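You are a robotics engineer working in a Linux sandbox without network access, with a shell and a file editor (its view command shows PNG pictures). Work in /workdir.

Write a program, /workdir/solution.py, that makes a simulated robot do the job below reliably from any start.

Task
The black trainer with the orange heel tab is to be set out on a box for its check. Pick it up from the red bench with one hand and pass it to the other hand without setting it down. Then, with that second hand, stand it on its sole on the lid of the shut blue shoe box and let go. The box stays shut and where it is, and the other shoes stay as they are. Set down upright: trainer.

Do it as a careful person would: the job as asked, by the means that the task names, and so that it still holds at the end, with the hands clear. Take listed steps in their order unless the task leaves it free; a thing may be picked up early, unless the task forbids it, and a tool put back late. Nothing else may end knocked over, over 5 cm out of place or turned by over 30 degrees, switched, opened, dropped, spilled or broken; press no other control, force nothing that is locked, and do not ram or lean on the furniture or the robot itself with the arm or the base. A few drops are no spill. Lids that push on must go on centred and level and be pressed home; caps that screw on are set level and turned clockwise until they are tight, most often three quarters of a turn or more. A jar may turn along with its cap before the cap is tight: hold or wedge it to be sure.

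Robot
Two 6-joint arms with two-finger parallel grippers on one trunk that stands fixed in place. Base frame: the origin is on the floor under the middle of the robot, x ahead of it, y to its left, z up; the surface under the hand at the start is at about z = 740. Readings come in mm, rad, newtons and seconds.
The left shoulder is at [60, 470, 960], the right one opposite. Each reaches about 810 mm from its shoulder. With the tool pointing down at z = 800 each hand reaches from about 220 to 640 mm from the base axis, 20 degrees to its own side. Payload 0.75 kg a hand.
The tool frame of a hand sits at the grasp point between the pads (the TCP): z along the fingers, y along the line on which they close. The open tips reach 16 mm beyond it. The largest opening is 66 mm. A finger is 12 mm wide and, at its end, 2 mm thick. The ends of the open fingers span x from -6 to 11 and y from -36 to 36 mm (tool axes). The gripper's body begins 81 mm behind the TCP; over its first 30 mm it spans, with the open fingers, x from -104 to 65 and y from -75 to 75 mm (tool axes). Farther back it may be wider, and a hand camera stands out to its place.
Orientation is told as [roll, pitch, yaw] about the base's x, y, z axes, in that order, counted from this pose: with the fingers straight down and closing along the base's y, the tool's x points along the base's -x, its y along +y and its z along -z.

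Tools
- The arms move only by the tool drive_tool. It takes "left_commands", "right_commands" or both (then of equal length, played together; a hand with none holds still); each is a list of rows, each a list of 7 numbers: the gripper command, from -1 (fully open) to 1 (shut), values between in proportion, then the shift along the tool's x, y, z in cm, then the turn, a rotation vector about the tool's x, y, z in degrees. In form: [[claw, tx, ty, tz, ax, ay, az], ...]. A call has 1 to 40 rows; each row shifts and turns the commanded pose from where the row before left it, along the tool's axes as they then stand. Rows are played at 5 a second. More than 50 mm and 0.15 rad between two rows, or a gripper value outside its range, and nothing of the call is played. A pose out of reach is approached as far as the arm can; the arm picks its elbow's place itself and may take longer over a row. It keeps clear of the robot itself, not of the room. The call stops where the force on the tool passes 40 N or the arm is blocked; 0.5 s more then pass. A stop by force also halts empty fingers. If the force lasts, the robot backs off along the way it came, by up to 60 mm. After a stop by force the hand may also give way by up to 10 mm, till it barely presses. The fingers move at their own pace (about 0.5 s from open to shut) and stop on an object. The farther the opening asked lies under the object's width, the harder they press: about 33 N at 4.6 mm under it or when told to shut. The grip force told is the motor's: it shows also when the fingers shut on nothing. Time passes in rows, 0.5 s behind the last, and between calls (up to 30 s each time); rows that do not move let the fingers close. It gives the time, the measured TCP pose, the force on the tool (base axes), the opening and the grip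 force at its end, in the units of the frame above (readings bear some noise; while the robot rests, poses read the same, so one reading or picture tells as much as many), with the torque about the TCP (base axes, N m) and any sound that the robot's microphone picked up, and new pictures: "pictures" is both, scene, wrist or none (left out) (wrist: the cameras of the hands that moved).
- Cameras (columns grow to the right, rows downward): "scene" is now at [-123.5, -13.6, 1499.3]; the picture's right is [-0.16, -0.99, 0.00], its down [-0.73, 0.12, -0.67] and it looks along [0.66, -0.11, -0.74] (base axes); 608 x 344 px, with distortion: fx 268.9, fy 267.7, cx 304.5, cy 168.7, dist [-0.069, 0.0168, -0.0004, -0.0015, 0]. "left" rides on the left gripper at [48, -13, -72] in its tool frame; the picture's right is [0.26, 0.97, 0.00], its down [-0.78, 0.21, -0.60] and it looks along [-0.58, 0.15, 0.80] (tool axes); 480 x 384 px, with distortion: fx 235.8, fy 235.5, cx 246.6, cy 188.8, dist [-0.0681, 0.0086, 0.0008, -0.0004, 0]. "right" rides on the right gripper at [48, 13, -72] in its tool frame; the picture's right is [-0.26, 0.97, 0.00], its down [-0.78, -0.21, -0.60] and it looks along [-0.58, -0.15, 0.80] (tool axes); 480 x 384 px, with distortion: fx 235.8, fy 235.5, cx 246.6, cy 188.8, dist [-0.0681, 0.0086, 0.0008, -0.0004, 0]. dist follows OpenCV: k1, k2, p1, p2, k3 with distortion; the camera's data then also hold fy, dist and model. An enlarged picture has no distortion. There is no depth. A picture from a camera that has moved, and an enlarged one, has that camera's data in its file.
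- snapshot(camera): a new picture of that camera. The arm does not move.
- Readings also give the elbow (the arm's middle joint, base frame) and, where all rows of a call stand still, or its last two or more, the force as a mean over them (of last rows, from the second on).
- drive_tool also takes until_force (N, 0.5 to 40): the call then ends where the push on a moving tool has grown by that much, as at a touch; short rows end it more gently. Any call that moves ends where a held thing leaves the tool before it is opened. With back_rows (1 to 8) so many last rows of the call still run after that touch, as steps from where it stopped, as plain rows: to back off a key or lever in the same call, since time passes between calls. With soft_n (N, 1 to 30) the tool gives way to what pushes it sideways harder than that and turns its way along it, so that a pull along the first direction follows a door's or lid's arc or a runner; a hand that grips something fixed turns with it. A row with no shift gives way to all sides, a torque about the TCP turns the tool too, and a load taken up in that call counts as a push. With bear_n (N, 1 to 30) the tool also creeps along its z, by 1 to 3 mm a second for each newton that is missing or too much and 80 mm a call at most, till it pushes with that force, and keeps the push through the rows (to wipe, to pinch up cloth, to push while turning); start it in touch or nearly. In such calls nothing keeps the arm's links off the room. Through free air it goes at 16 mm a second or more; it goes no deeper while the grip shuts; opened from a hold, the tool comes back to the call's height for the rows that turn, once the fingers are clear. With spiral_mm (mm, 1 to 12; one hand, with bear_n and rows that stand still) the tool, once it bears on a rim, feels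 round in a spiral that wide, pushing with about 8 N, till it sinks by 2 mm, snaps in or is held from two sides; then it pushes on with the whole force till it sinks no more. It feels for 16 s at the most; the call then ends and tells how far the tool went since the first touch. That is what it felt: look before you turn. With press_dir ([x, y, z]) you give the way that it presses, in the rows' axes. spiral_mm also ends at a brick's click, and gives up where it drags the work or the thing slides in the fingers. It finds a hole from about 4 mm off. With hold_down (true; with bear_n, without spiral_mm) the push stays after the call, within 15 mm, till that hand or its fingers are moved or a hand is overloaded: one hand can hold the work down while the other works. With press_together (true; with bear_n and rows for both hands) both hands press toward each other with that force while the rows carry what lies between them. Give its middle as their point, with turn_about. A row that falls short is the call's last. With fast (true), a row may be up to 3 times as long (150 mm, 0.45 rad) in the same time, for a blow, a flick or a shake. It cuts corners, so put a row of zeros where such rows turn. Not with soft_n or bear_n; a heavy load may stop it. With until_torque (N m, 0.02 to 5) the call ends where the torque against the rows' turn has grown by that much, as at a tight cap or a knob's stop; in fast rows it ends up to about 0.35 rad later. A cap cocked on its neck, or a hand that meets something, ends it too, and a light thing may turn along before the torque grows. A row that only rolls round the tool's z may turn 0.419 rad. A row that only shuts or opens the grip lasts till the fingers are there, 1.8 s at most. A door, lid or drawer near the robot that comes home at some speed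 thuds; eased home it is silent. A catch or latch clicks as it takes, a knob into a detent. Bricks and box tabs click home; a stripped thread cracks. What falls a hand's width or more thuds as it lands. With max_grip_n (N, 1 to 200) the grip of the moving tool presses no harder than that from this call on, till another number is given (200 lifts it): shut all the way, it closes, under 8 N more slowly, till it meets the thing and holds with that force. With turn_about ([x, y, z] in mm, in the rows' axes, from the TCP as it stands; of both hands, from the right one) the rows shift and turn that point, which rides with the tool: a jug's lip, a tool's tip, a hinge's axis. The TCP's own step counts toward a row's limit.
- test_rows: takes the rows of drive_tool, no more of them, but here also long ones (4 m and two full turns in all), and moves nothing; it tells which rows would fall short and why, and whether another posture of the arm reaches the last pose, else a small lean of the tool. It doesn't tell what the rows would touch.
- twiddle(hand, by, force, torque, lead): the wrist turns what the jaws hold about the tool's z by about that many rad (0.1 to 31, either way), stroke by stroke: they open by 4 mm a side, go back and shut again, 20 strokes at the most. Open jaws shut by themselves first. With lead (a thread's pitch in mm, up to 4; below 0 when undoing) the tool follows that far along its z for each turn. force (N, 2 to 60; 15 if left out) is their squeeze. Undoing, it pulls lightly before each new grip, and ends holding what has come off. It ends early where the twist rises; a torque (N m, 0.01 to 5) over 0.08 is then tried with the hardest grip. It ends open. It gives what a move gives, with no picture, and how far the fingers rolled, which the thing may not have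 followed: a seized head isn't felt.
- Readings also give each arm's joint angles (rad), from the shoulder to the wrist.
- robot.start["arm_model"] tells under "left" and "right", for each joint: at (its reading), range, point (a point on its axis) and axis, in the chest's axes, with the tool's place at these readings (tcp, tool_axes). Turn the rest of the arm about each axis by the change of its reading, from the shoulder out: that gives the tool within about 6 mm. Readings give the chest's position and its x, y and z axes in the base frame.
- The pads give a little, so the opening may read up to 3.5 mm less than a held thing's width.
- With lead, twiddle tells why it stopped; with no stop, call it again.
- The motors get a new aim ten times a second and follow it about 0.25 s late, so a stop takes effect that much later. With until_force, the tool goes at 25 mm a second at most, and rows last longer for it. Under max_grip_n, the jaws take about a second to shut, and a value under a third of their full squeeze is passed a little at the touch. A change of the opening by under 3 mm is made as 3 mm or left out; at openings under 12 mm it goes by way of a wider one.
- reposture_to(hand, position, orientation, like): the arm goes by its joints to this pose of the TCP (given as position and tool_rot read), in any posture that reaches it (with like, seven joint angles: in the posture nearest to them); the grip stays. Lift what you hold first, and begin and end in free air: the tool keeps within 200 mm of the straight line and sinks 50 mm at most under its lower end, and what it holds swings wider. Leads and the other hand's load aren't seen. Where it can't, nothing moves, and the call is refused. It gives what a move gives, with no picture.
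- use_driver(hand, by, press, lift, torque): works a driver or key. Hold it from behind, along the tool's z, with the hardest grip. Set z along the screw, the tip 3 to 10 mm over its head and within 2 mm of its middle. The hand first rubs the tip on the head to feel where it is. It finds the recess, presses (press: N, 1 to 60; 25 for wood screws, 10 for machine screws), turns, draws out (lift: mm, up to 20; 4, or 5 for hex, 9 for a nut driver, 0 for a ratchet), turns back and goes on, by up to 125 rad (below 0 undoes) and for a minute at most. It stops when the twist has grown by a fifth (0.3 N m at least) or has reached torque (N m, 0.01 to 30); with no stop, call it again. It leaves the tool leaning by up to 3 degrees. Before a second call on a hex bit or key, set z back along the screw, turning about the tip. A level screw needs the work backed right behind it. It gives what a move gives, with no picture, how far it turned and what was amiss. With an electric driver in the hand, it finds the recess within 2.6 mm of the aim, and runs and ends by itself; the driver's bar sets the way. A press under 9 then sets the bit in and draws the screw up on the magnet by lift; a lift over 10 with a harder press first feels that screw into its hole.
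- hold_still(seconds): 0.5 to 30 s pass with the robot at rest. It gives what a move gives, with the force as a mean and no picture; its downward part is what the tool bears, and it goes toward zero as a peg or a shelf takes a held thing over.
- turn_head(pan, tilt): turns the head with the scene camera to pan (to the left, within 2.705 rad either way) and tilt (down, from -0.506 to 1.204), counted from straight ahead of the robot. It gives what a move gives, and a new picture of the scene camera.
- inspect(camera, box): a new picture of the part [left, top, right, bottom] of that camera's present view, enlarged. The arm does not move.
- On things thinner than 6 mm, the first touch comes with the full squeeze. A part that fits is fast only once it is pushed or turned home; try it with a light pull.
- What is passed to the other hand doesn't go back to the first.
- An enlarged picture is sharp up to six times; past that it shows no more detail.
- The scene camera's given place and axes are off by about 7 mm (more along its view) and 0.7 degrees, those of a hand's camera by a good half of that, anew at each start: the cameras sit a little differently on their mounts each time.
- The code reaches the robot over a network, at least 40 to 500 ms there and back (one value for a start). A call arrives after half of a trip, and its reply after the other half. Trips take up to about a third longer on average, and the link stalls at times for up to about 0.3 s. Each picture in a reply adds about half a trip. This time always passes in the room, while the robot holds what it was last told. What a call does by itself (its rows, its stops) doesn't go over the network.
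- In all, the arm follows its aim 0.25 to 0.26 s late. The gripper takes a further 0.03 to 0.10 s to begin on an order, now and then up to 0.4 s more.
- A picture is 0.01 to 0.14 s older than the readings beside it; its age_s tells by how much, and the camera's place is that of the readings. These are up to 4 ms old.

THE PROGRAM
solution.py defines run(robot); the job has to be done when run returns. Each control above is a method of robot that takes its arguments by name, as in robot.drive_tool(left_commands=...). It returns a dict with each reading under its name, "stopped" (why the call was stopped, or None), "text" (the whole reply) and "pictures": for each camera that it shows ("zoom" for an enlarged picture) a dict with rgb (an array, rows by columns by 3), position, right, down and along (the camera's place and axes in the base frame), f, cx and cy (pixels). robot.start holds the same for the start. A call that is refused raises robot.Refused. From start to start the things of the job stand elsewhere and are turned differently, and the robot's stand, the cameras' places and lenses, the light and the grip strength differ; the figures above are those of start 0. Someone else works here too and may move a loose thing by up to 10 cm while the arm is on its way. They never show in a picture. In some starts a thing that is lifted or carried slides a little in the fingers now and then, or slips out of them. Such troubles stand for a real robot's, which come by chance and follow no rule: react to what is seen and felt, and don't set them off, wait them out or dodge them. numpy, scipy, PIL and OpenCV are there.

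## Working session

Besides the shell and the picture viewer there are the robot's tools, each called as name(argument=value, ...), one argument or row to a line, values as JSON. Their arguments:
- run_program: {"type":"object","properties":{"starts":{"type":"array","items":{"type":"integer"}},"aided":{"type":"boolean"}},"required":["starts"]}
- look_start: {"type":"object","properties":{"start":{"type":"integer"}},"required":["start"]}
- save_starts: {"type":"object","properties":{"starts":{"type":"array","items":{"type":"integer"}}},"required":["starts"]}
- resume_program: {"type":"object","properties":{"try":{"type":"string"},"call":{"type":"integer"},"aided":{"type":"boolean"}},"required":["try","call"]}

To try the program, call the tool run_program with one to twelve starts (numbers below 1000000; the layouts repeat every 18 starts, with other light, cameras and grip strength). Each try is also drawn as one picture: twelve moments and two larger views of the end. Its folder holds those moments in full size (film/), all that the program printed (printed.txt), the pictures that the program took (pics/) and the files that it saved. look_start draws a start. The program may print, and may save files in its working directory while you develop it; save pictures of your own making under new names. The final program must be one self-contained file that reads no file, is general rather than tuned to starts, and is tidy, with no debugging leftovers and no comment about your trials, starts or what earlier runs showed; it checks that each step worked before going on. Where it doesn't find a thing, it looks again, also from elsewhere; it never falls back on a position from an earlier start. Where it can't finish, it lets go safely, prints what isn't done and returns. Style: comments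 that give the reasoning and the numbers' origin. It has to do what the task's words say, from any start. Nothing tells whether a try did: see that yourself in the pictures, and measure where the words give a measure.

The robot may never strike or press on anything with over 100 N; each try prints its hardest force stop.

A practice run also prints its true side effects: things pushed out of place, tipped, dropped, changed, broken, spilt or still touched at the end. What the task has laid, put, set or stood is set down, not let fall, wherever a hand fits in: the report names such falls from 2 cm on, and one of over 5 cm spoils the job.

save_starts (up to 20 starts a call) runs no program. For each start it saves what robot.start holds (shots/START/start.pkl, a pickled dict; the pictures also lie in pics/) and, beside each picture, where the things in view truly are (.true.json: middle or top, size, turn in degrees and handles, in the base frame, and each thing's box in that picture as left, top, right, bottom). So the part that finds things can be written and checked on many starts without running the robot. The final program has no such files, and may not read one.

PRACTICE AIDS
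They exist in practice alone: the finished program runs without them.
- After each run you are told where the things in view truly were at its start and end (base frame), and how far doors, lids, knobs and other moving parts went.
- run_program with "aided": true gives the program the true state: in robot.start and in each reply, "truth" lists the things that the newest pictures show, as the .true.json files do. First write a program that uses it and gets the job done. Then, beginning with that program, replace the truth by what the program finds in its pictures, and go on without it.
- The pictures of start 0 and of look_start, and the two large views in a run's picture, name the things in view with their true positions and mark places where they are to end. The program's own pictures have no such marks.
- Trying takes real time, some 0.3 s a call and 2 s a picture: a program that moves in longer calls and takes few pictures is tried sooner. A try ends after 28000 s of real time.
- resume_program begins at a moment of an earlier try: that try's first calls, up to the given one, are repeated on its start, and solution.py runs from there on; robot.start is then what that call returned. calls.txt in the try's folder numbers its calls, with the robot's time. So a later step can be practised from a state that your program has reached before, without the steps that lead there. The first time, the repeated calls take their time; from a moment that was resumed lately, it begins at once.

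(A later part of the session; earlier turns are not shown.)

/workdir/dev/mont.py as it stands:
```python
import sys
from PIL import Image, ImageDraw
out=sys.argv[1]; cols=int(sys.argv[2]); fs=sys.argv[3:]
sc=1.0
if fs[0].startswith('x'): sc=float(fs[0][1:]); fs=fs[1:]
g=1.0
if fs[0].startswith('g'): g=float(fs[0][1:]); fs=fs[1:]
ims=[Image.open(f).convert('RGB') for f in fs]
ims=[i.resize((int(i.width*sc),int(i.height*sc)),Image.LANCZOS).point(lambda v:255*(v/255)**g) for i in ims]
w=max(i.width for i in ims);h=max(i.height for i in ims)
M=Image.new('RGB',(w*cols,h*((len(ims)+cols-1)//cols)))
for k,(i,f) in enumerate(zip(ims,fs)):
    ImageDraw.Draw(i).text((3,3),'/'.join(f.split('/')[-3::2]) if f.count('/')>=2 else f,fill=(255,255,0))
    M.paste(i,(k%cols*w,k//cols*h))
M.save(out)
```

```bash
cd /workdir/dev && cat f_job.py x_log.py y_dev.py build.sh show.sh; ls ../runs | tail -30
```

```text
# ---------------------------------------------------------------- the job

SEEN = 0.35     # wrong fits score about zero or less, right ones 0.5 to 1

HEEL = (-123.5, 1.5, 60)
TOE = (88, -2.5, 27.5)
MIDDLE = (0, 0, 45)
HEEL_OPENING = 42


def heel_grip(facing):
    """The tool's pose on the trainer for pinching the heel wall, which leans 20 degrees."""
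    return shift(*HEEL) @ turn(y=20) @ turn(z=90 * facing) @ DOWN @ inv(TIPS) @ shift(x=2)


def toe_grip(facing):
    """The tool's pose on the trainer with one finger on the toe cap and one under the sole."""
    return shift(*TOE) @ turn(y=90 - 10) @ turn(z=90 * facing) @ DOWN @ inv(TIPS)


def raised(pose, height):
    return shift(z=height) @ pose


def carried(a, b, about=0):
    """Poses of the trainer from a to b: its middle goes straight, and it turns about the
    vertical the short way (about = 0) or the long way (about = 1)."""
    ends = [pose @ shift(*MIDDLE) for pose in (a, b)]
    angles = np.array([Rotation.from_matrix(end[:3, :3]).as_euler("ZYX", True) for end in ends])
    change = (angles[1] - angles[0] + 180) % 360 - 180
    change[0] -= about * np.copysign(360, change[0])
    return [shift(*(ends[0][:3, 3] * (1 - t) + ends[1][:3, 3] * t))
            @ turn(z=yaw) @ turn(y=pitch) @ turn(x=roll) @ inv(shift(*MIDDLE))
            for t in np.linspace(0, 1, int(np.abs(change).max() / 15) + 2)[1:]
            for yaw, pitch, roll in [angles[0] + t * change]]


class Job:
    def __init__(self, robot):
        self.robot = robot
        self.readings = dict(robot.start)
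        self.first = Hand(robot, self.readings, "left")
        self.second = Hand(robot, self.readings, "right")
        self.scene = View(robot.start["pictures"]["scene"])
        self.box = None

    # ---- looking

    def without_hands(self, picture):
        view = View(picture)
        for hand in (self.first, self.second):
            view.hide(grown(gripper(hand.width), 8), hand.pose)
        return view

    def enlarge(self, points):
        pixels = self.scene.project(points)
        size = self.scene.value.shape[::-1]
        low = np.clip(pixels.min(axis=0) - 18, 0, np.subtract(size, 40))
        high = np.clip(pixels.max(axis=0) + 18, low + 40, size)
        reply = self.robot.inspect(camera="scene", box=[int(edge) for edge in (*low, *high)])
        return self.without_hands(reply["pictures"]["zoom"])

    def survey(self, pan=0.0, tilt=0.9):
        reply = self.robot.turn_head(pan=pan, tilt=tilt)
        self.readings.update(reply)
        self.scene = self.without_hands(reply["pictures"]["scene"])

    def find_box(self):
        for place in patches(self.scene, self.scene.blue, 400, 270, BENCH + LID / 2, 2):
            match = max((box_in(self.scene).fit(raised(place, BENCH) @ turn(z=angle),
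                                                (30, 30, 8, 1, 1, 20))
                         for angle in range(0, 180, 30)), key=Match.worth)
            view = self.enlarge(apply(match.pose, np.vstack(BOX)))
            match = box_in(view).search(match.pose, (15, 15, 8, 1, 1, 5), tries=5)
            if match.score > SEEN:
                return match.pose
        return None

    def find_trainer(self, level):
        for place in patches(self.scene, self.scene.dark, 280, 115, level + 40, 4):
            place = raised(place, level)
            view = self.enlarge(apply(place, block((-150, 150), (-50, 50), (0, 100))))
            match = max((trainer_in(view).search(place @ turn(z=angle), (20, 20, 8, 1, 1, 10),
                                                 tries=6)
                         for angle in (0, 180)), key=Match.worth)
            if match.score > SEEN and shows_tab(view, match.pose):
                return match.pose
        return None

    def seen_by_head(self, guess, pivot):
        view = self.enlarge(apply(guess, np.vstack(RINGS)))
        match = trainer_in(view).search(guess, (15, 15, 15, 6, 6, 6), pivot)
        if match.score < SEEN:
            raise Trouble("the head does not see the trainer in the hand")
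        return match.pose

    @staticmethod
    def seen_by_hand(hand, guess, spread, pivot):
        match = trainer_in(hand.look()).search(guess, np.repeat(spread, 3), pivot)
        if match.score < SEEN:
            raise Trouble(f"the trainer is not where the {hand.side} hand expects it")
        return match.pose

    # ---- steps

    def park(self, hand):
        side = np.sign(hand.shoulder[1])
        hand.swing(shift(300, 540 * side, 1090) @ DOWN)

    def close_in(self, hand, trainer, grip, stages):
        pivot = (grip @ TIPS)[:3, 3]
        trainer = self.seen_by_hand(hand, trainer, (20, 4), pivot)
        for offset, allowed in stages:
            for _ in range(5):
                hand.move(hand.leaning(trainer @ grip @ shift(*offset)))
                trainer = self.seen_by_hand(hand, trainer, (6, 1.5), pivot)
                miss = step_to(hand.leaning(trainer @ grip @ shift(*offset)), hand.pose)
                note("miss", offset, miss)
                if (np.abs(miss[:3]) < allowed).all():
                    break
            else:
                raise Trouble(f"the {hand.side} hand does not come to its place on the trainer")
        return trainer

    def meetings(self, grip):
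        """Poses of the trainer in which both hands reach it, the nearest to the box first."""
        for y in np.arange(self.box[1, 3], 300, 20):
            for yaw in (-125, -140, -110, -155, -95):
                pose = shift(420, y, BENCH + LID + 95) @ turn(z=yaw) @ turn(y=-30)
                if self.first.leeway([pose @ grip, pose @ grip @ shift(z=-80)]) < 10:
                    continue
                taking = pose @ toe_grip(FACING)
                way = [taking @ shift(70, 0, -120), taking]
                way += [p @ toe_grip(FACING) for p in carried(pose, self.over_lid(40, 12))]
                if self.second.leeway(way) > 10:
                    yield pose

    def way_to_meeting(self, trainer, grip):
        inward = self.first.shoulder[:2] - trainer[:2, 3]
        for meeting in itertools.islice(self.meetings(grip), 8):
            for pull, about in itertools.product((0, 40, 80, 120, 160), (0, 1)):
                back = inward * pull / np.linalg.norm(inward)
                back[0] = min(back[0], 440 - trainer[0, 3])
                lifted = shift(*back, LID + 40) @ trainer
                way = [shift(*back / 3, LID) @ trainer, lifted] + carried(lifted, meeting, about)
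                if self.first.leeway([pose @ grip for pose in [trainer] + way]) > 5:
                    return way
        return None

    def over_lid(self, height, pitch):
        """The trainer along the lid, toe toward the robot, pitched up about its heel."""
        toward_robot = 180 if abs(heading(self.box)) < 90 else 0
        return (self.box @ turn(z=toward_robot) @ shift(6 - 128, 0, LID + height)
                @ turn(y=-pitch) @ shift(128))

    def pick_up(self, trainer):
        hand = self.first
        grips = [heel_grip(facing) for facing in (1, -1)]
        grips.sort(key=lambda grip: apply(trainer @ grip, np.vstack(gripper(0)))[:, 0].max())
        grips = [grip for grip in grips
                 if hand.leeway([hand.leaning(trainer @ grip @ shift(z=z)) for z in (-150, 0)]) > 12
                 and self.way_to_meeting(trainer, inv(trainer) @ hand.leaning(trainer @ grip))]
        if not grips:
            raise Trouble("the trainer is out of reach")
        grip = grips[0]
        hand.opening = HEEL_OPENING
        hand.swing(hand.leaning(trainer @ grip @ shift(20, 0, -150)))
        try:
            trainer = self.close_in(hand, trainer, grip, [
                ((0, 0, -90), (10, 10, 15)), ((0, 0, -50), (3.5, 5, 8)),
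                ((0, 0, -24), (3.5, 6, 8)), ((0, 0, 0), (6, 8, 5))])
        except Trouble:
            hand.move(hand.leaning(hand.pose @ shift(z=-100)))
            raise
        hand.grip(0)
        if not 3 < hand.width < 30:
            raise Trouble("no grip")
        return trainer, inv(trainer) @ hand.pose

    def pass_over(self, trainer, grip):
        giver, taker = self.first, self.second
        giver.move(raised(giver.pose, 40), mm=12)
        trainer = self.seen_by_head(giver.pose @ inv(grip), HEEL)
        note("in hand", step_to(trainer @ grip, giver.pose), giver.width)
        grip = inv(trainer) @ giver.pose
        trainer[2, 3] = BENCH
        way = self.way_to_meeting(trainer, grip)
        note("meeting", fmt(way[-1]))
        giver.move(*[pose @ grip for pose in way], mm=25, degrees=7)
        trainer = self.seen_by_head(giver.pose @ inv(grip), HEEL)
        note("in hand", step_to(trainer @ grip, giver.pose), giver.width)
        grip = toe_grip(FACING)
        taker.opening = taker.WIDEST
        taker.swing(trainer @ grip @ shift(70, 0, -120))
        self.close_in(taker, trainer, grip, [
            ((40, 0, -70), (8, 5, 10)), ((15, 0, -30), (5, 3, 8)), ((0, 0, 0), (5, 4, 5))])
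        taker.grip(0)
        note("toe", taker.width)
        if not 30 < taker.width < 60:
            raise Trouble("no toe grip")
        giver.grip(HEEL_OPENING - 6)
        giver.move(giver.leaning(giver.pose @ shift(z=-80)), mm=12)
        self.park(giver)
        return grip

    def set_down(self, grip):
        hand = self.second
        trainer = self.seen_by_head(hand.pose @ inv(grip), TOE)
        for height, pitch in ((45, 12), (18, 6), (0, 5)):
            note("in hand", step_to(trainer @ toe_grip(FACING), hand.pose), hand.width)
            grip = inv(trainer) @ hand.pose
            hand.move(*[pose @ grip for pose in carried(trainer, self.over_lid(height, pitch))])
            trainer = self.seen_by_head(hand.pose @ inv(grip), TOE)
            note("over lid", step_to(self.over_lid(height, pitch), trainer))
            near = self.seen_by_hand(hand, hand.pose @ inv(toe_grip(FACING)), (6, 6), TOE)
            note("in hand, wrist", step_to(near @ toe_grip(FACING), hand.pose))
        tool = trainer @ inv(near) @ hand.pose
        under = np.sign(-tool[2, 1])
        tip = tool @ TIPS @ shift(y=under * hand.width / 2)
        dip = np.degrees(np.arcsin(-tool[2, 2]))
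        height = (inv(self.box) @ tip)[2, 3] - LID
        note("tip", height, dip)
        to_tip = TIPS @ shift(y=under * hand.WIDEST / 2)
        opened = hand.pose @ TIPS @ shift(y=under * hand.width / 2)
        lowered = raised(opened, 3 - height) @ turn(x=-under * (23 - dip))
        hand.grip(hand.WIDEST)
        hand.move(lowered @ inv(to_tip), mm=6, degrees=3)
        note("over lid", step_to(self.over_lid(0, 0), self.seen_by_head(self.over_lid(0, 0), TOE)))
        hand.move(hand.pose @ shift(0, under * 15, -75), mm=10)
        hand.move(raised(hand.pose, 130))
        self.park(hand)
        note("over lid", step_to(self.over_lid(0, 0), self.seen_by_head(self.over_lid(0, 0), TOE)))

    def do(self):
        for hand in (self.first, self.second):
            self.park(hand)
            hand.calibrate()
        for _ in range(4):
            self.survey()
            self.box = self.find_box()
            trainer = self.find_trainer(BENCH)
            try:
                trainer, grip = self.pick_up(trainer)
                break
            except Trouble as trouble:
                print(trouble)
                self.park(self.first)
        self.set_down(self.pass_over(trainer, grip))


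FACING = -1


def run(robot):
    Job(robot).do()

import pickle
np.set_printoptions(suppress=True, precision=1, linewidth=200)
def fmt(T):
    return f"{T[:3,3]} ypr {Rotation.from_matrix(T[:3,:3]).as_euler('ZYX',degrees=True)}"
def truth(r, name='orange'):
    for t in r.get('truth', []):
        if t['name'].startswith(name): return t
def true_pose(r, name='orange'):
    t = truth(r, name)
    return shift(*t['centre'][:2], t['foot_top_z'][0]) @ turn(z=t['yaw'])
def tstr(r):
    t = truth(r)
    return t and (t['centre'], t['yaw'], t['tilt'], t['foot_top_z'])
def overlay(m, pose, text=''):
    v = m.view
    im = (255 * (v.rgb / 255) ** .6).astype(np.uint8)
    im[v.shown == 0] = im[v.shown == 0] * 0.6 + 20
    P, n, way, astray = m.edges(pose, 8)
    d = np.linalg.norm(apply(pose, P) - v.camera[:3, 3], axis=1)
    on = np.abs(way) < np.maximum(1.5, 2 * v.focal[0] / d)
    for q, o, a in zip(v.project(apply(pose, P)), on, astray):
        cv2.circle(im, tuple(int(t) for t in np.round(q)), 1, (0, 255, 0) if o else (255, 255, 255) if a else (255, 0, 255), -1)
    cv2.putText(im, text, (3, im.shape[0] - 6), 0, 0.5, (255, 255, 0), 1)
    return im
def load_pic(f):
    import json
    p = json.load(open(f + '.json')); p['rgb'] = cv2.imread(f + '.png')[..., ::-1].copy(); return p
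def ypr(p, a): 
    T = shift(*p); T[:3, :3] = Rotation.from_euler('ZYX', a, degrees=True).as_matrix(); return T

# ---- development wrappers
_state = dict(n=0, r={}, t=0, truth=None, log=[])
def note(*a):
    with open('notes.txt', 'a') as f: _print(f"[{_state['t']:.0f}]", *a, file=f)
_print = print
def print(*a): note('PRINT', *a); _print(*a)
_search = Matcher.search
def _logged(self, guess, spread, pivot=(0, 0, 0), tries=25):
    m = _search(self, guess, spread, pivot, tries)
    _state['n'] += 1
    kind = 'shoe' if self.shape is TRAINER else 'box' if self.shape is BOX else 'fing'
    at = shift(*pivot)
    note(f"  m{_state['n']:03d} {kind} {m.count} {m.score:.2f}", fmt(m.pose), 'moved', step_to(guess @ at, m.pose @ at), _state['truth'] if self.view.rgb.shape[1] != 480 and kind == 'shoe' else '')
    cv2.imwrite(f"m{_state['n']:03d}.jpg", overlay(self, m.pose, f"{m.count} {m.score:.2f}")[..., ::-1])
    return m
Matcher.search = _logged
class _Spy:
    def __init__(self, robot): self._r = robot
    def __getattr__(self, name):
        f = getattr(self._r, name)
        if name in ('start', 'Refused'): return f
        def g(**k):
            r = f(**k)
            _state['t'] = r.get('time', _state['t'])
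            if r.get('pictures'): _state['truth'] = tstr(r)
            if r.get('stopped') or 'sound' in r['text'] or 'hear' in r['text']: note('REPLY', [l for l in r['text'].split('\n') if not l.startswith(('left_', 'right_', 'chest', 'head', 'time'))])
            return r
        return g
_run = run
def run(robot):
    import traceback
    try: _run(_Spy(robot))
    except Exception as e:
        note(traceback.format_exc()); print('CRASH', repr(e))
#!/bin/sh
cd /workdir/dev
cat a_geo.py b_shapes.py c_vis.py d_find.py e_hand.py f_job.py x_log.py y_dev.py > ../solution.py
python -c "exec(open('../solution.py').read())"
#!/bin/sh
# show.sh RUNDIR [grep pattern]
sed 's/  */ /g; s/\[ /[/g' /workdir/runs/$1/notes.txt | grep -E "${2:-.}" | cut -c1-${3:-210}
003_start0
003_start12
004_start0
004_start1
004_start10
004_start11
004_start12
004_start13
004_start17
004_start2
004_start3
004_start4
004_start5
004_start8
005_start0
006_start2
007_start2
008_start2
008_start9
009_start5
010_start5
011_start10
011_start5
012_start5
013_start0
013_start1
013_start11
013_start13
013_start3
013_start4
```

```bash
cd /workdir && ls runs/013_start13 | head -50; ls runs/013_start13/film; dev/show.sh 013_start13 | grep -v follow
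```

```text
calls.txt
film
film.png
m001.jpg
m002.jpg
m003.jpg
m004.jpg
m005.jpg
m006.jpg
m007.jpg
m008.jpg
m009.jpg
m010.jpg
m011.jpg
m012.jpg
m013.jpg
m014.jpg
m015.jpg
m016.jpg
m017.jpg
m018.jpg
m019.jpg
m020.jpg
m021.jpg
m022.jpg
m023.jpg
m024.jpg
m025.jpg
m026.jpg
m027.jpg
m028.jpg
m029.jpg
notes.txt
pics
printed.txt
solution.py
00_0s.png
01_10s.png
02_19s.png
03_34s.png
04_35s.png
05_50s.png
06_56s.png
07_72s.png
08_78s.png
09_91s.png
10_98s.png
11_107s.png
[4] m001 fing 201 0.81 [5.7 2.4 -5.9] ypr [0.1 0.2 -0. ] moved [5.5 2.5 -6. -0. 0.2 0.1] 
[8] m002 fing 196 0.67 [-0.2 4.9 4. ] ypr [-0.2 0.1 0. ] moved [-0.2 4.8 3.9 0. 0.1 -0.2] 
[10] m003 box 205 1.00 [428.2 -200.2 725.7] ypr [0.2 0.3 0.2] moved [-1.1 -0.7 -3. 0.4 -0. 0. ] 
[10] m004 shoe 176 0.94 [466.1 114.5 738.3] ypr [95.9 0. -0.4] moved [7.9 -15.7 -1.7 -0.4 0. -4.1] ([468.0, 113.0, 792.0], 97.0, 0, [740.0, 844.0])
[10] m005 shoe 49 -0.55 [457.9 105.8 743. ] ypr [-75.2 0. -0. ] moved [-0.7 6.1 3. -0. 0. 4.8] ([468.0, 113.0, 792.0], 97.0, 0, [740.0, 844.0])
[19] m006 shoe 57 0.95 [469.2 130.7 743.1] ypr [96.2 -1.6 0.5] moved [14. -6.3 1.2 0.9 -1.7 0.3] 
[22] m007 shoe 66 1.00 [469.3 128.6 742.9] ypr [95.9 -1.7 1.2] moved [-2.2 -0. -0.3 0.7 -0.1 -0.3] 
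[22] miss (0, 0, -90) [-1.5 0.3 -4.8 -0.4 0.9 0.2]
[24] m008 shoe 2 -1.93 [464.7 127.9 743.2] ypr [96.1 -1.7 1.4] moved [-0.2 4.2 0.2 0.2 0. 0.2] 
[27] PRINT the trainer is not where the left hand expects it
[35] m009 box 205 1.00 [428.2 -200.2 725.7] ypr [0.2 0.3 0.2] moved [-1.1 -0.7 -3. 0.4 -0. 0. ] 
[35] m010 shoe 173 0.90 [459.1 151. 738.9] ypr [94.8 0.2 -0.4] moved [5.7 -8.2 -1.1 -0.4 0.2 -5.2] ([461.0, 150.0, 792.0], 96.0, 0, [740.0, 844.0])
[35] m011 shoe 44 -0.53 [452.7 150.9 738.6] ypr [-68. -0.1 0.1] moved [-6.7 1.8 -1.4 0.1 -0.1 12. ] ([461.0, 150.0, 792.0], 96.0, 0, [740.0, 844.0])
[44] m012 shoe 63 1.00 [461.7 166.1 741.3] ypr [95. -1.9 0.5] moved [12.7 -5.2 -2.2 0.9 -2.1 0.2] 
[46] m013 shoe 66 1.00 [461.9 164.1 741.8] ypr [94.8 -2. 1. ] moved [-2.1 -0.1 0.4 0.5 -0.1 -0.2] 
[46] miss (0, 0, -90) [-2.6 0.6 -1.7 0.1 0.6 0. ]
[48] m014 shoe 77 1.00 [463. 162.6 741.9] ypr [94.5 -1.7 1.3] moved [-1.4 -0.7 0.7 0.3 0.3 -0.3] 
[48] miss (0, 0, -50) [-2. 0.7 -2.3 -0. 0.4 -0.2]
[50] m015 shoe 91 0.97 [464. 161.8 742.7] ypr [94. -1.2 1.8] moved [-0.3 -0.4 1.9 0.5 0.5 -0.5] 
[50] miss (0, 0, -24) [-1.3 0.7 3.3 0.7 0.6 -0.1]
[52] m016 shoe 100 0.94 [465.8 163.1 743.6] ypr [94.2 -0.9 1.9] moved [1.5 -2.2 1.6 0.1 0.3 0.1] 
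[52] miss (0, 0, 0) [-4.6 1.1 2.6 0.4 -0.1 0.1]
[56] m017 shoe 182 0.91 [456.7 154.2 768.6] ypr [93. -1.8 2. ] moved [-11.3 9.1 -3.6 -0.6 0.1 -1.2] ([461.0, 153.0, 822.0], 94.0, 2, [766.0, 878.0])
[56] in hand [9. -9.5 -7.3 0.1 -0.2 -1.3] 14.3
[56] meeting [420. 99.8 955. ] ypr [-125. -30. 0.]
[66] m018 shoe 219 0.79 [417.8 92.8 953.8] ypr [-125. -31.8 0.6] moved [4.6 0.9 -5.6 0.9 -1.9 0.1] ([429.0, 119.0, 1005.0], -126.0, 33, [884.0, 1125.0])
[66] in hand [0.5 5.4 -3.8 -1.9 0.8 0.3] 14.3
[72] m019 shoe 147 0.77 [418.2 96.3 956.1] ypr [-128.3 -32.9 1.1] moved [-2.2 -5.3 5.4 -1.3 -1.1 -2.8] 
[75] m020 shoe 184 0.75 [417. 95.7 956.2] ypr [-128.4 -33.1 1.5] moved [0.9 -0.9 -0.3 0.4 -0.2 -0.1] 
[75] miss (40, 0, -70) [1.3 -0.6 -0.3 0.2 -0.1 0.2]
[78] m021 shoe 237 0.69 [415.7 94.1 958.3] ypr [-127.5 -33. 1. ] moved [3. 1.2 0.4 0. 0.1 0.8] 
[78] miss (15, 0, -30) [-1.5 1.1 2.2 0.1 0.9 0.1]
[81] m022 shoe 224 0.67 [416.7 96.7 956.6] ypr [-127.5 -32. 1.8] moved [-2.7 -1.1 -1.6 0.8 1. 0. ] 
[81] miss (0, 0, 0) [1.4 -2.7 -2.9 -1.3 0.2 0.5]
[83] toe 42.2
[91] m023 shoe 95 0.61 [407.7 90.2 950.7] ypr [-125.2 -38.8 0.8] moved [0.6 -1. -0.1 1. -5.3 2.3] ([424.0, 118.0, 994.0], -124.0, 38, [866.0, 1121.0])
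[91] in hand [0.5 1.1 0.7 5.3 2. 1.4] 40.3
[98] m024 shoe 146 0.87 [419.5 -202.9 912.1] ypr [178.1 -16.8 1.8] moved [2.4 -1. 0.6 1.6 -4.4 -1.9] ([437.0, -205.0, 961.0], 179.0, 14, [877.0, 1045.0])
[98] over lid [5.3 2.1 -6.5 1.4 -4.5 -2. ]
[98] m025 shoe 176 0.64 [425. -202.7 915.9] ypr [179.9 -10.9 0.8] moved [1.8 0.7 -3.3 2.1 -3.8 2. ] 
[98] in hand, wrist [-1. -2.7 1.1 3.8 1.6 2.4]
[98] in hand [1.9 2.3 3.2 9.7 -0.2 2.8] 40.3
[101] m026 shoe 151 0.88 [419.4 -203. 880. ] ypr [179.7 -4.8 -0.5] moved [5.7 -0.6 0.5 -0.5 1.8 -0.4] ([433.0, -208.0, 929.0], -180.0, 3, [870.0, 988.0])
[101] over lid [4.6 2.2 2.4 -0.4 1.5 -0.6]
[101] m027 shoe 195 0.74 [431.5 -201.6 880.4] ypr [-180. -0.8 -0.9] moved [-1.1 -3. -4.1 1.9 -3.8 0.5] 
[101] in hand, wrist [3. -2.6 -2. 3.8 0.1 2. ]
[101] in hand [2.6 1.6 8.8 7.8 -0.4 2.3] 40.3
[104] m028 shoe 158 0.85 [425.4 -199.6 864.1] ypr [-179.9 -2.7 -0. ] moved [-2. 1.1 -3.7 0.7 1.8 -0.4] ([435.0, -203.0, 915.0], -180.0, 2, [858.0, 973.0])
[104] over lid [-1.3 -1.1 7.4 0.2 2.6 -0.2]
[104] m029 shoe 174 0.55 [435.1 -197.2 866. ] ypr [-179.5 -0.1 -0.7] moved [-1.3 -2.6 -4.4 2.4 -3.5 0.2] 
[104] in hand, wrist [2.8 -3.1 -2.2 3.5 -0.3 2.4]
[104] tip 33.988702003828394 9.217667170917597
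[107] REPLY ["right joints allow a turn about the tool's z of: [1.745, -4.189]", 'stops so far: 1, the hardest at 47 N', 'stopped in row 1 (right hand): the force on the tool passed its limit at 47 N (the readi
[107] Traceback (most recent call last):
 File "solution.py", line 827, in run
 try: _run(_Spy(robot))
 ~~~~^^^^^^^^^^^^^
 File "solution.py", line 764, in run
 Job(robot).do()
 ~~~~~~~~~~~~~^^
 File "solution.py", line 757, in do
 self.set_down(self.pass_over(trainer, grip))
 ~~~~~~~~~~~~~^^^^^^^^^^^^^^^^^^^^^^^^^^^^^^^
 File "solution.py", line 735, in set_down
 hand.grip(hand.WIDEST)
 ~~~~~~~~~^^^^^^^^^^^^^
 File "solution.py", line 488, in grip
 self.drive([self.aim] * 3, opening)
 ~~~~~~~~~~^^^^^^^^^^^^^^^^^^^^^^^^^
 File "solution.py", line 442, in drive
 raise Trouble(reply["stopped"] or f"the {self.side} arm fell short")
<run_path>.Trouble: stopped in row 1 (right hand): the force on the tool passed its limit at 47 N (the readings are from after the stop); the commanded pose is now the measured one
[107] PRINT CRASH Trouble('stopped in row 1 (right hand): the force on the tool passed its limit at 47 N (the readings are from after the stop); the commanded pose is now the measured one')
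```

```bash
cd /workdir && cat /tmp/t7.py; cat runs/013_start13/printed.txt | tail -20; ls shots; ls shots/0 shots/0/pics; cat shots/0/pics/*scene.true.json
```

```text
exec(open('../solution.py').read())
import json,glob,time
class Rb: pass
for FACING in (1,-1):
  print(FACING, toe_grip(FACING))
  for s in range(18):
    rb=Rb(); rb.start=pickle.load(open(f'../shots/{s}/start.pkl','rb')); J=Job(rb)
    t=[]
    for f in glob.glob(f'../shots/{s}/**/*.true.json',recursive=True):
        x=json.load(open(f)); t+=x if isinstance(x,list) else x['things']
    J.box=raised(true_pose({'truth':t},'box lid'),-84); S=true_pose({'truth':t}); o=[]; t0=time.time()
    for f in(1,-1):
        G=heel_grip(f); w=J.way_to_meeting(S,G)
        o.append(f"lee {J.first.leeway([S@G@shift(z=-150),S@G]):.0f} "+(f"{w[-1][:3,3]} {heading(w[-1]):.0f} n{len(w)}" if w else 'none'))
    print(s,J.box[:2,3],round(heading(S)),o,round(time.time()-t0,1))
the trainer is not where the left hand expects it
CRASH Trouble('stopped in row 1 (right hand): the force on the tool passed its limit at 47 N (the readings are from after the stop); the commanded pose is now the measured one')
0
1
10
11
12
13
14
15
16
17
2
3
4
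5
6
7
8
9
shots/0:
pics
start.pkl

shots/0/pics:
000_left.json
000_left.png
000_left.true.json
000_right.json
000_right.png
000_right.true.json
000_scene.json
000_scene.png
000_scene.true.json
{"time_s": 0.0, "things": [{"name": "orange-tabbed trainer", "centre": [424.0, 211.0, 792.0], "size": [278.0, 99.0, 104.0], "yaw": 105.0, "tilt": 0, "foot_top_z": [740.0, 844.0], "box": [164, 184, 251, 235]}, {"name": "box lid", "centre": [512.0, -150.0, 842.0], "size": [319.0, 199.0, 36.0], "yaw": 0.0, "tilt": 0, "foot_top_z": [824.0, 860.0], "box": [280, 131, 355, 207]}, {"name": "shoe box", "centre": [512.0, -150.0, 798.0], "size": [311.0, 191.0, 116.0], "yaw": 0.0, "tilt": 0, "foot_top_z": [740.0, 856.0], "box": [289, 199, 351, 221]}, {"name": "gym shoe", "centre": [472.0, 448.0, 790.0], "size": [242.0, 90.0, 100.0], "yaw": 0.0, "tilt": 0, "foot_top_z": [740.0, 840.0], "box": [114, 181, 159, 244]}]}
```

View /workdir/runs/013_start4/film.png

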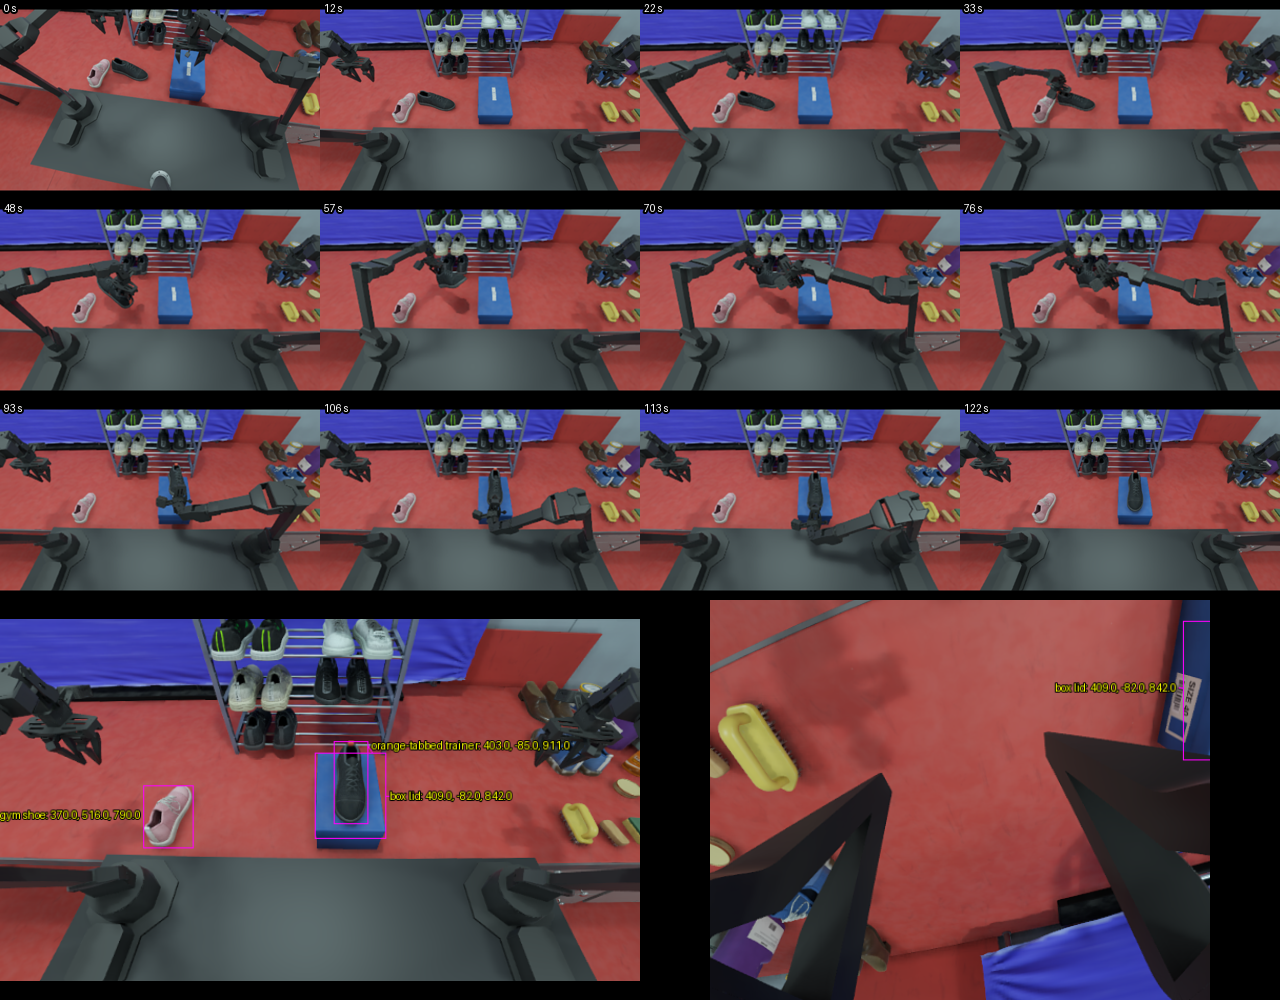

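```bash
cd /workdir && for r in 013_start4 013_start1 013_start11 013_start0; do echo == $r; dev/show.sh $r | grep -v follow | sed -n '/toe/,$p' | cut -c1-190; done
```

```text
== 013_start4
[76] toe 41.8
[87] m017 shoe 48 0.53 [409.1 152.4 926.9] ypr [-133.2 -38.6 6.4] moved [1.4 1.1 -12.1 -0.6 -4.7 -3.4] ([429.0, 183.0, 972.0], -126.0, 40, [842.0, 1103.0])
[87] in hand [-0.4 -10.6 -1.9 4.7 -3.2 -1.2] 39.7
[93] m018 shoe 138 0.82 [421.5 -90.9 919.5] ypr [-177.7 -17.3 -4.9] moved [-3.5 11.9 8. -3.5 -4.6 2.5] ([437.0, -93.0, 967.0], -177.0, 17, [875.0, 1059.0])
[93] over lid [0.6 5.5 -0.3 -4.1 -5.2 2.3]
[93] m019 shoe 164 0.64 [419.8 -76.1 927.8] ypr [-174.2 -12.7 -3.4] moved [3. 2.5 -3.2 -2.2 -4.8 2.7] 
[93] in hand, wrist [-3.3 -2.4 2.5 4.8 3. -1.7]
[93] in hand [-13.4 0.3 -3.1 9.2 -0.3 -4.4] 39.7
[98] m020 shoe 203 0.96 [420.4 -89.9 875.6] ypr [179.2 -5.4 0.1] moved [-1.1 1.9 -4.6 -0.2 1.2 -0.3] ([426.0, -88.0, 928.0], -180.0, 5, [863.0, 992.0])
[98] over lid [-0.9 4.7 -3.8 0.2 0.8 -0.4]
[98] m021 shoe 183 0.71 [418.3 -72.3 885.2] ypr [-178.6 -2.3 2.6] moved [1.2 -0.4 -3.3 -1.9 -4.7 0.8] 
[98] in hand, wrist [0.1 -2. 0.5 4.7 1.1 -1.8]
[98] in hand [-15.2 -4.4 -5. 8. -0.6 -4.6] 39.7
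[102] m022 shoe 196 0.98 [427.7 -87.9 864.7] ypr [178.7 -4. -0.9] moved [-3.2 1. -1.7 -0.4 0.5 -0.7] ([429.0, -86.0, 918.0], 179.0, 4, [857.0, 980.0])
[102] over lid [-7.5 2.6 6.1 -0.8 1.3 -0.9]
[102] m023 shoe 180 0.63 [421.9 -70.3 875.7] ypr [-179.3 -1.2 2.6] moved [1.5 -0.1 -3.3 -1.2 -4.6 -0. ] 
[102] in hand, wrist [-0. -2.2 0.7 4.6 0.2 -1.2]
[102] tip 33.49963409274892 9.33902486787402
[109] m024 shoe 170 0.98 [429.7 -85.5 856.8] ypr [177.9 -0.7 -1.1] moved [-10.9 -2. 9.5 -1. -0.4 -1.8] ([426.0, -83.0, 913.0], 179.0, 1, [859.0, 966.0])
[109] over lid [-10.6 0.3 8.8 -1. -0.4 -1.8]
[121] m025 shoe 232 0.97 [408.3 -87.6 854.4] ypr [178.9 0.9 -0.6] moved [11.3 1.4 4.5 -0.4 1.1 -0.8] ([403.0, -85.0, 911.0], 180.0, 0, [859.0, 963.0])
[121] over lid [10.8 2.4 6.3 -0.4 1.1 -0.8]
== 013_start1
[51] toe 42.3
[60] m017 shoe 134 0.65 [403. 62.3 920.7] ypr [-121.9 -33.3 0.5] moved [-0.6 3.4 -16.1 -1.5 -4.9 4.2] ([424.0, 90.0, 964.0], -124.0, 37, [839.0, 1089.0])
[60] in hand [-5.1 -13.9 -4. 4.9 4.4 -0.7] 39.8
[65] m018 shoe 176 0.83 [461.6 -12. 937.9] ypr [179.5 -11.3 -3.9] moved [-3.7 -6. 13.4 -4.5 0.5 -1.1] ([470.0, -18.0, 995.0], 179.0, 12, [913.0, 1076.0])
[65] over lid [-3.8 -8.2 10.4 -4.1 0.5 -0.9]
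[65] m019 shoe 174 0.76 [454.6 -17.7 933. ] ypr [178.7 -13.7 -0.4] moved [-0.3 0.6 -5.1 -2.5 -6.9 2.2] 
[65] in hand, wrist [-1.5 -2.7 -1.5 6.9 2.6 -2. ]
[65] in hand [1. -0. -5.3 4.6 3.8 -5.3] 39.8
[68] m020 shoe 196 0.94 [449.1 -15.1 893.1] ypr [-178.9 -6.8 -1.2] moved [4.6 -1.8 5.7 -0.5 -0.8 0.7] ([457.0, -18.0, 946.0], -179.0, 7, [879.0, 1014.0])
[68] over lid [5.3 -5.2 4.3 -1.1 -1.1 0.7]
[68] m021 shoe 166 0.72 [447.8 -23.8 883.2] ypr [179.9 -8.3 2.7] moved [-0.9 0.8 -4.9 -2.5 -6.8 2.7] 
[68] in hand, wrist [-1.9 -2.3 -1.9 6.8 3.1 -2. ]
[68] in hand [2.6 5. 0.2 5.3 4.6 -5.6] 39.8
[71] m022 shoe 189 0.95 [447.6 -17. 871.8] ypr [-179.1 -3.9 0.5] moved [5.1 -1.2 1.9 0.5 0.9 0.1] ([458.0, -19.0, 922.0], -180.0, 5, [858.0, 985.0])
[71] over lid [6.5 -3.3 3.3 0.5 0.9 0.5]
[71] m023 shoe 176 0.78 [451.5 -26.7 859.1] ypr [179.7 -6.3 3.4] moved [-1.4 0.9 -4.2 -2.9 -6.8 2.7] 
[71] in hand, wrist [-2. -1.5 -2.2 6.8 3.2 -2.4]
[71] tip 33.08267815140425 6.934135845504525
[76] m024 shoe 145 0.95 [455.8 -15.3 859. ] ypr [179.6 -0.3 -0.5] moved [-2.7 -6. 3. -0.5 -0.6 -0.8] ([458.0, -18.0, 913.0], 179.0, 1, [859.0, 967.0])
[76] over lid [-2.4 -5. 2.1 -0.5 -0.6 -0.8]
[87] m025 shoe 236 0.97 [430.4 -15.3 861. ] ypr [179.8 1.8 -0.5] moved [23.6 -6. 1.9 -0.5 1.5 -0.7] ([440.0, -19.0, 911.0], 180.0, 0, [859.0, 963.0])
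[87] over lid [23. -5.2 4.2 -0.5 1.5 -0.7]
== 013_start11
[70] toe 41.5
[81] m017 shoe 93 0.75 [421.7 194.3 938. ] ypr [-127.1 -35.4 1.9] moved [-0. -2.2 -15. 4.6 -4.3 1. ] ([445.0, 222.0, 985.0], -127.0, 37, [858.0, 1112.0])
[81] in hand [3.3 -13.4 -3.7 4.3 0.2 4.7] 40.0
[90] m018 shoe 118 0.91 [504.8 -328.2 918.2] ypr [-177.8 -12.6 -2.5] moved [4.4 -0.2 5.7 -2. 0.9 2.2] ([524.0, -331.0, 977.0], -179.0, 15, [890.0, 1064.0])
[90] over lid [4.2 -4.6 -1.2 -2.2 -0.6 2.1]
[90] m019 shoe 170 0.69 [501.9 -336.2 918.8] ypr [-179.5 -16.1 -7.4] moved [4.6 4.6 -3.1 -2.7 -6.8 0.9] 
[90] in hand, wrist [-5. -2.1 3.8 6.8 1.4 -2.5]
[90] in hand [2.7 -8.7 1.8 3.4 2.7 3. ] 39.3
[94] m020 shoe 110 0.83 [499.5 -319.3 888.5] ypr [179.4 -8.9 -2. ] moved [8.8 -11.8 11.8 -1.9 -3.1 -0.4] ([521.0, -328.0, 940.0], 180.0, 8, [869.0, 1012.0])
[94] over lid [8.5 -13.5 9.4 -2.2 -2.9 -0.7]
[94] m021 shoe 181 0.72 [506.2 -339.6 880.8] ypr [177.8 -9.3 -5.3] moved [4.2 4.6 -3.1 -2.7 -6.9 0.8] 
[94] in hand, wrist [-5. -1.9 3.4 6.9 1.3 -2.5]
[94] in hand [14.6 1.1 12.6 6.6 2.5 1.2] 39.3
[98] m022 shoe 158 0.98 [500.8 -325.2 870.6] ypr [-178.9 -2. 0.6] moved [8.3 -4. 1.7 1.2 2.2 0.4] ([526.0, -335.0, 917.0], -179.0, 3, [858.0, 977.0])
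[98] over lid [7.1 -7.7 12. 0.5 3. 1. ]
[98] m023 shoe 203 0.64 [513.8 -351.9 857.3] ypr [176. -4.2 1. ] moved [6. 0.2 -5. 2.3 -6.5 -2. ] 
[98] in hand, wrist [0.5 -4.8 4.3 6.5 -2.3 2. ]
[98] tip 40.240249049601516 5.566464586273515
[104] m024 shoe 120 0.95 [513.3 -327.3 860. ] ypr [-178.1 3. 0.6] moved [-5.6 -3. 8.4 0.5 3.1 1.8] ([532.0, -334.0, 913.0], -179.0, 1, [859.0, 967.0])
[104] over lid [-7. -5.6 13.2 0.5 3.1 1.8]
[116] m025 shoe 193 0.90 [499. -332.1 855.3] ypr [-178.3 1. -0.2] moved [7.9 1.9 6.8 -0.3 1.1 1.7] ([507.0, -337.0, 911.0], -178.0, 0, [859.0, 963.0])
[116] over lid [7.3 -0.8 8.4 -0.3 1.1 1.7]
== 013_start0
[86] toe 41.9
[95] m021 shoe 154 0.80 [390.2 87.5 921.1] ypr [-118.4 -29.1 -5.1] moved [5.8 -10.1 -3.3 -3.8 -2.5 2.5] ([417.0, 106.0, 974.0], -120.0, 30, [857.0, 1090.0])
[95] in hand [9.2 -4.1 4.6 2.5 3.1 -3.3] 40.0
[100] m022 shoe 59 -0.04 [483.4 -144.9 910.9] ypr [174.6 -17.6 1.9] moved [3.8 -3.3 -8.2 0.3 -4. -5.4] ([499.0, -151.0, 946.0], -179.0, 23, [842.0, 1050.0])
[100] Traceback (most recent call last):
 File "solution.py", line 827, in run
 try: _run(_Spy(robot))
 ~~~~^^^^^^^^^^^^^
 File "solution.py", line 764, in run
 Job(robot).do()
 ~~~~~~~~~~~~~^^
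 File "solution.py", line 757, in do
 self.set_down(self.pass_over(trainer, grip))
 ~~~~~~~~~~~~~^^^^^^^^^^^^^^^^^^^^^^^^^^^^^^^
 File "solution.py", line 722, in set_down
 trainer = self.seen_by_head(hand.pose @ inv(grip), TOE)
 File "solution.py", line 603, in seen_by_head
 raise Trouble("the head does not see the trainer in the hand")
<run_path>.Trouble: the head does not see the trainer in the hand
[100] PRINT CRASH Trouble('the head does not see the trainer in the hand')
```

```bash
cd /workdir && python dev/mont.py /tmp/m.png 3 runs/013_start13/m025.jpg runs/013_start13/m027.jpg runs/013_start13/m029.jpg runs/013_start4/m019.jpg runs/013_start1/m019.jpg runs/013_start11/m019.jpg; ls runs/013_start13/pics | head -80 | tr '\n' ' '
```

```text
000_left.json 000_left.png 000_right.json 000_right.png 000_scene.json 000_scene.png 002_left.json 002_left.png 005_right.json 005_right.png 006_scene.json 006_scene.png 007_zoom.json 007_zoom.png 008_zoom.json 008_zoom.png 011_left.json 011_left.png 013_left.json 013_left.png 015_left.json 015_left.png 020_scene.json 020_scene.png 021_zoom.json 021_zoom.png 022_zoom.json 022_zoom.png 025_left.json 025_left.png 027_left.json 027_left.png 029_left.json 029_left.png 032_left.json 032_left.png 034_left.json 034_left.png 038_zoom.json 038_zoom.png 042_zoom.json 042_zoom.png 045_right.json 045_right.png 047_right.json 047_right.png 050_right.json 050_right.png 052_right.json 052_right.png 059_zoom.json 059_zoom.png 062_zoom.json 062_zoom.png 063_right.json 063_right.png 065_zoom.json 065_zoom.png 066_right.json 066_right.png 069_zoom.json 069_zoom.png 070_right.json 070_right.png 
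```

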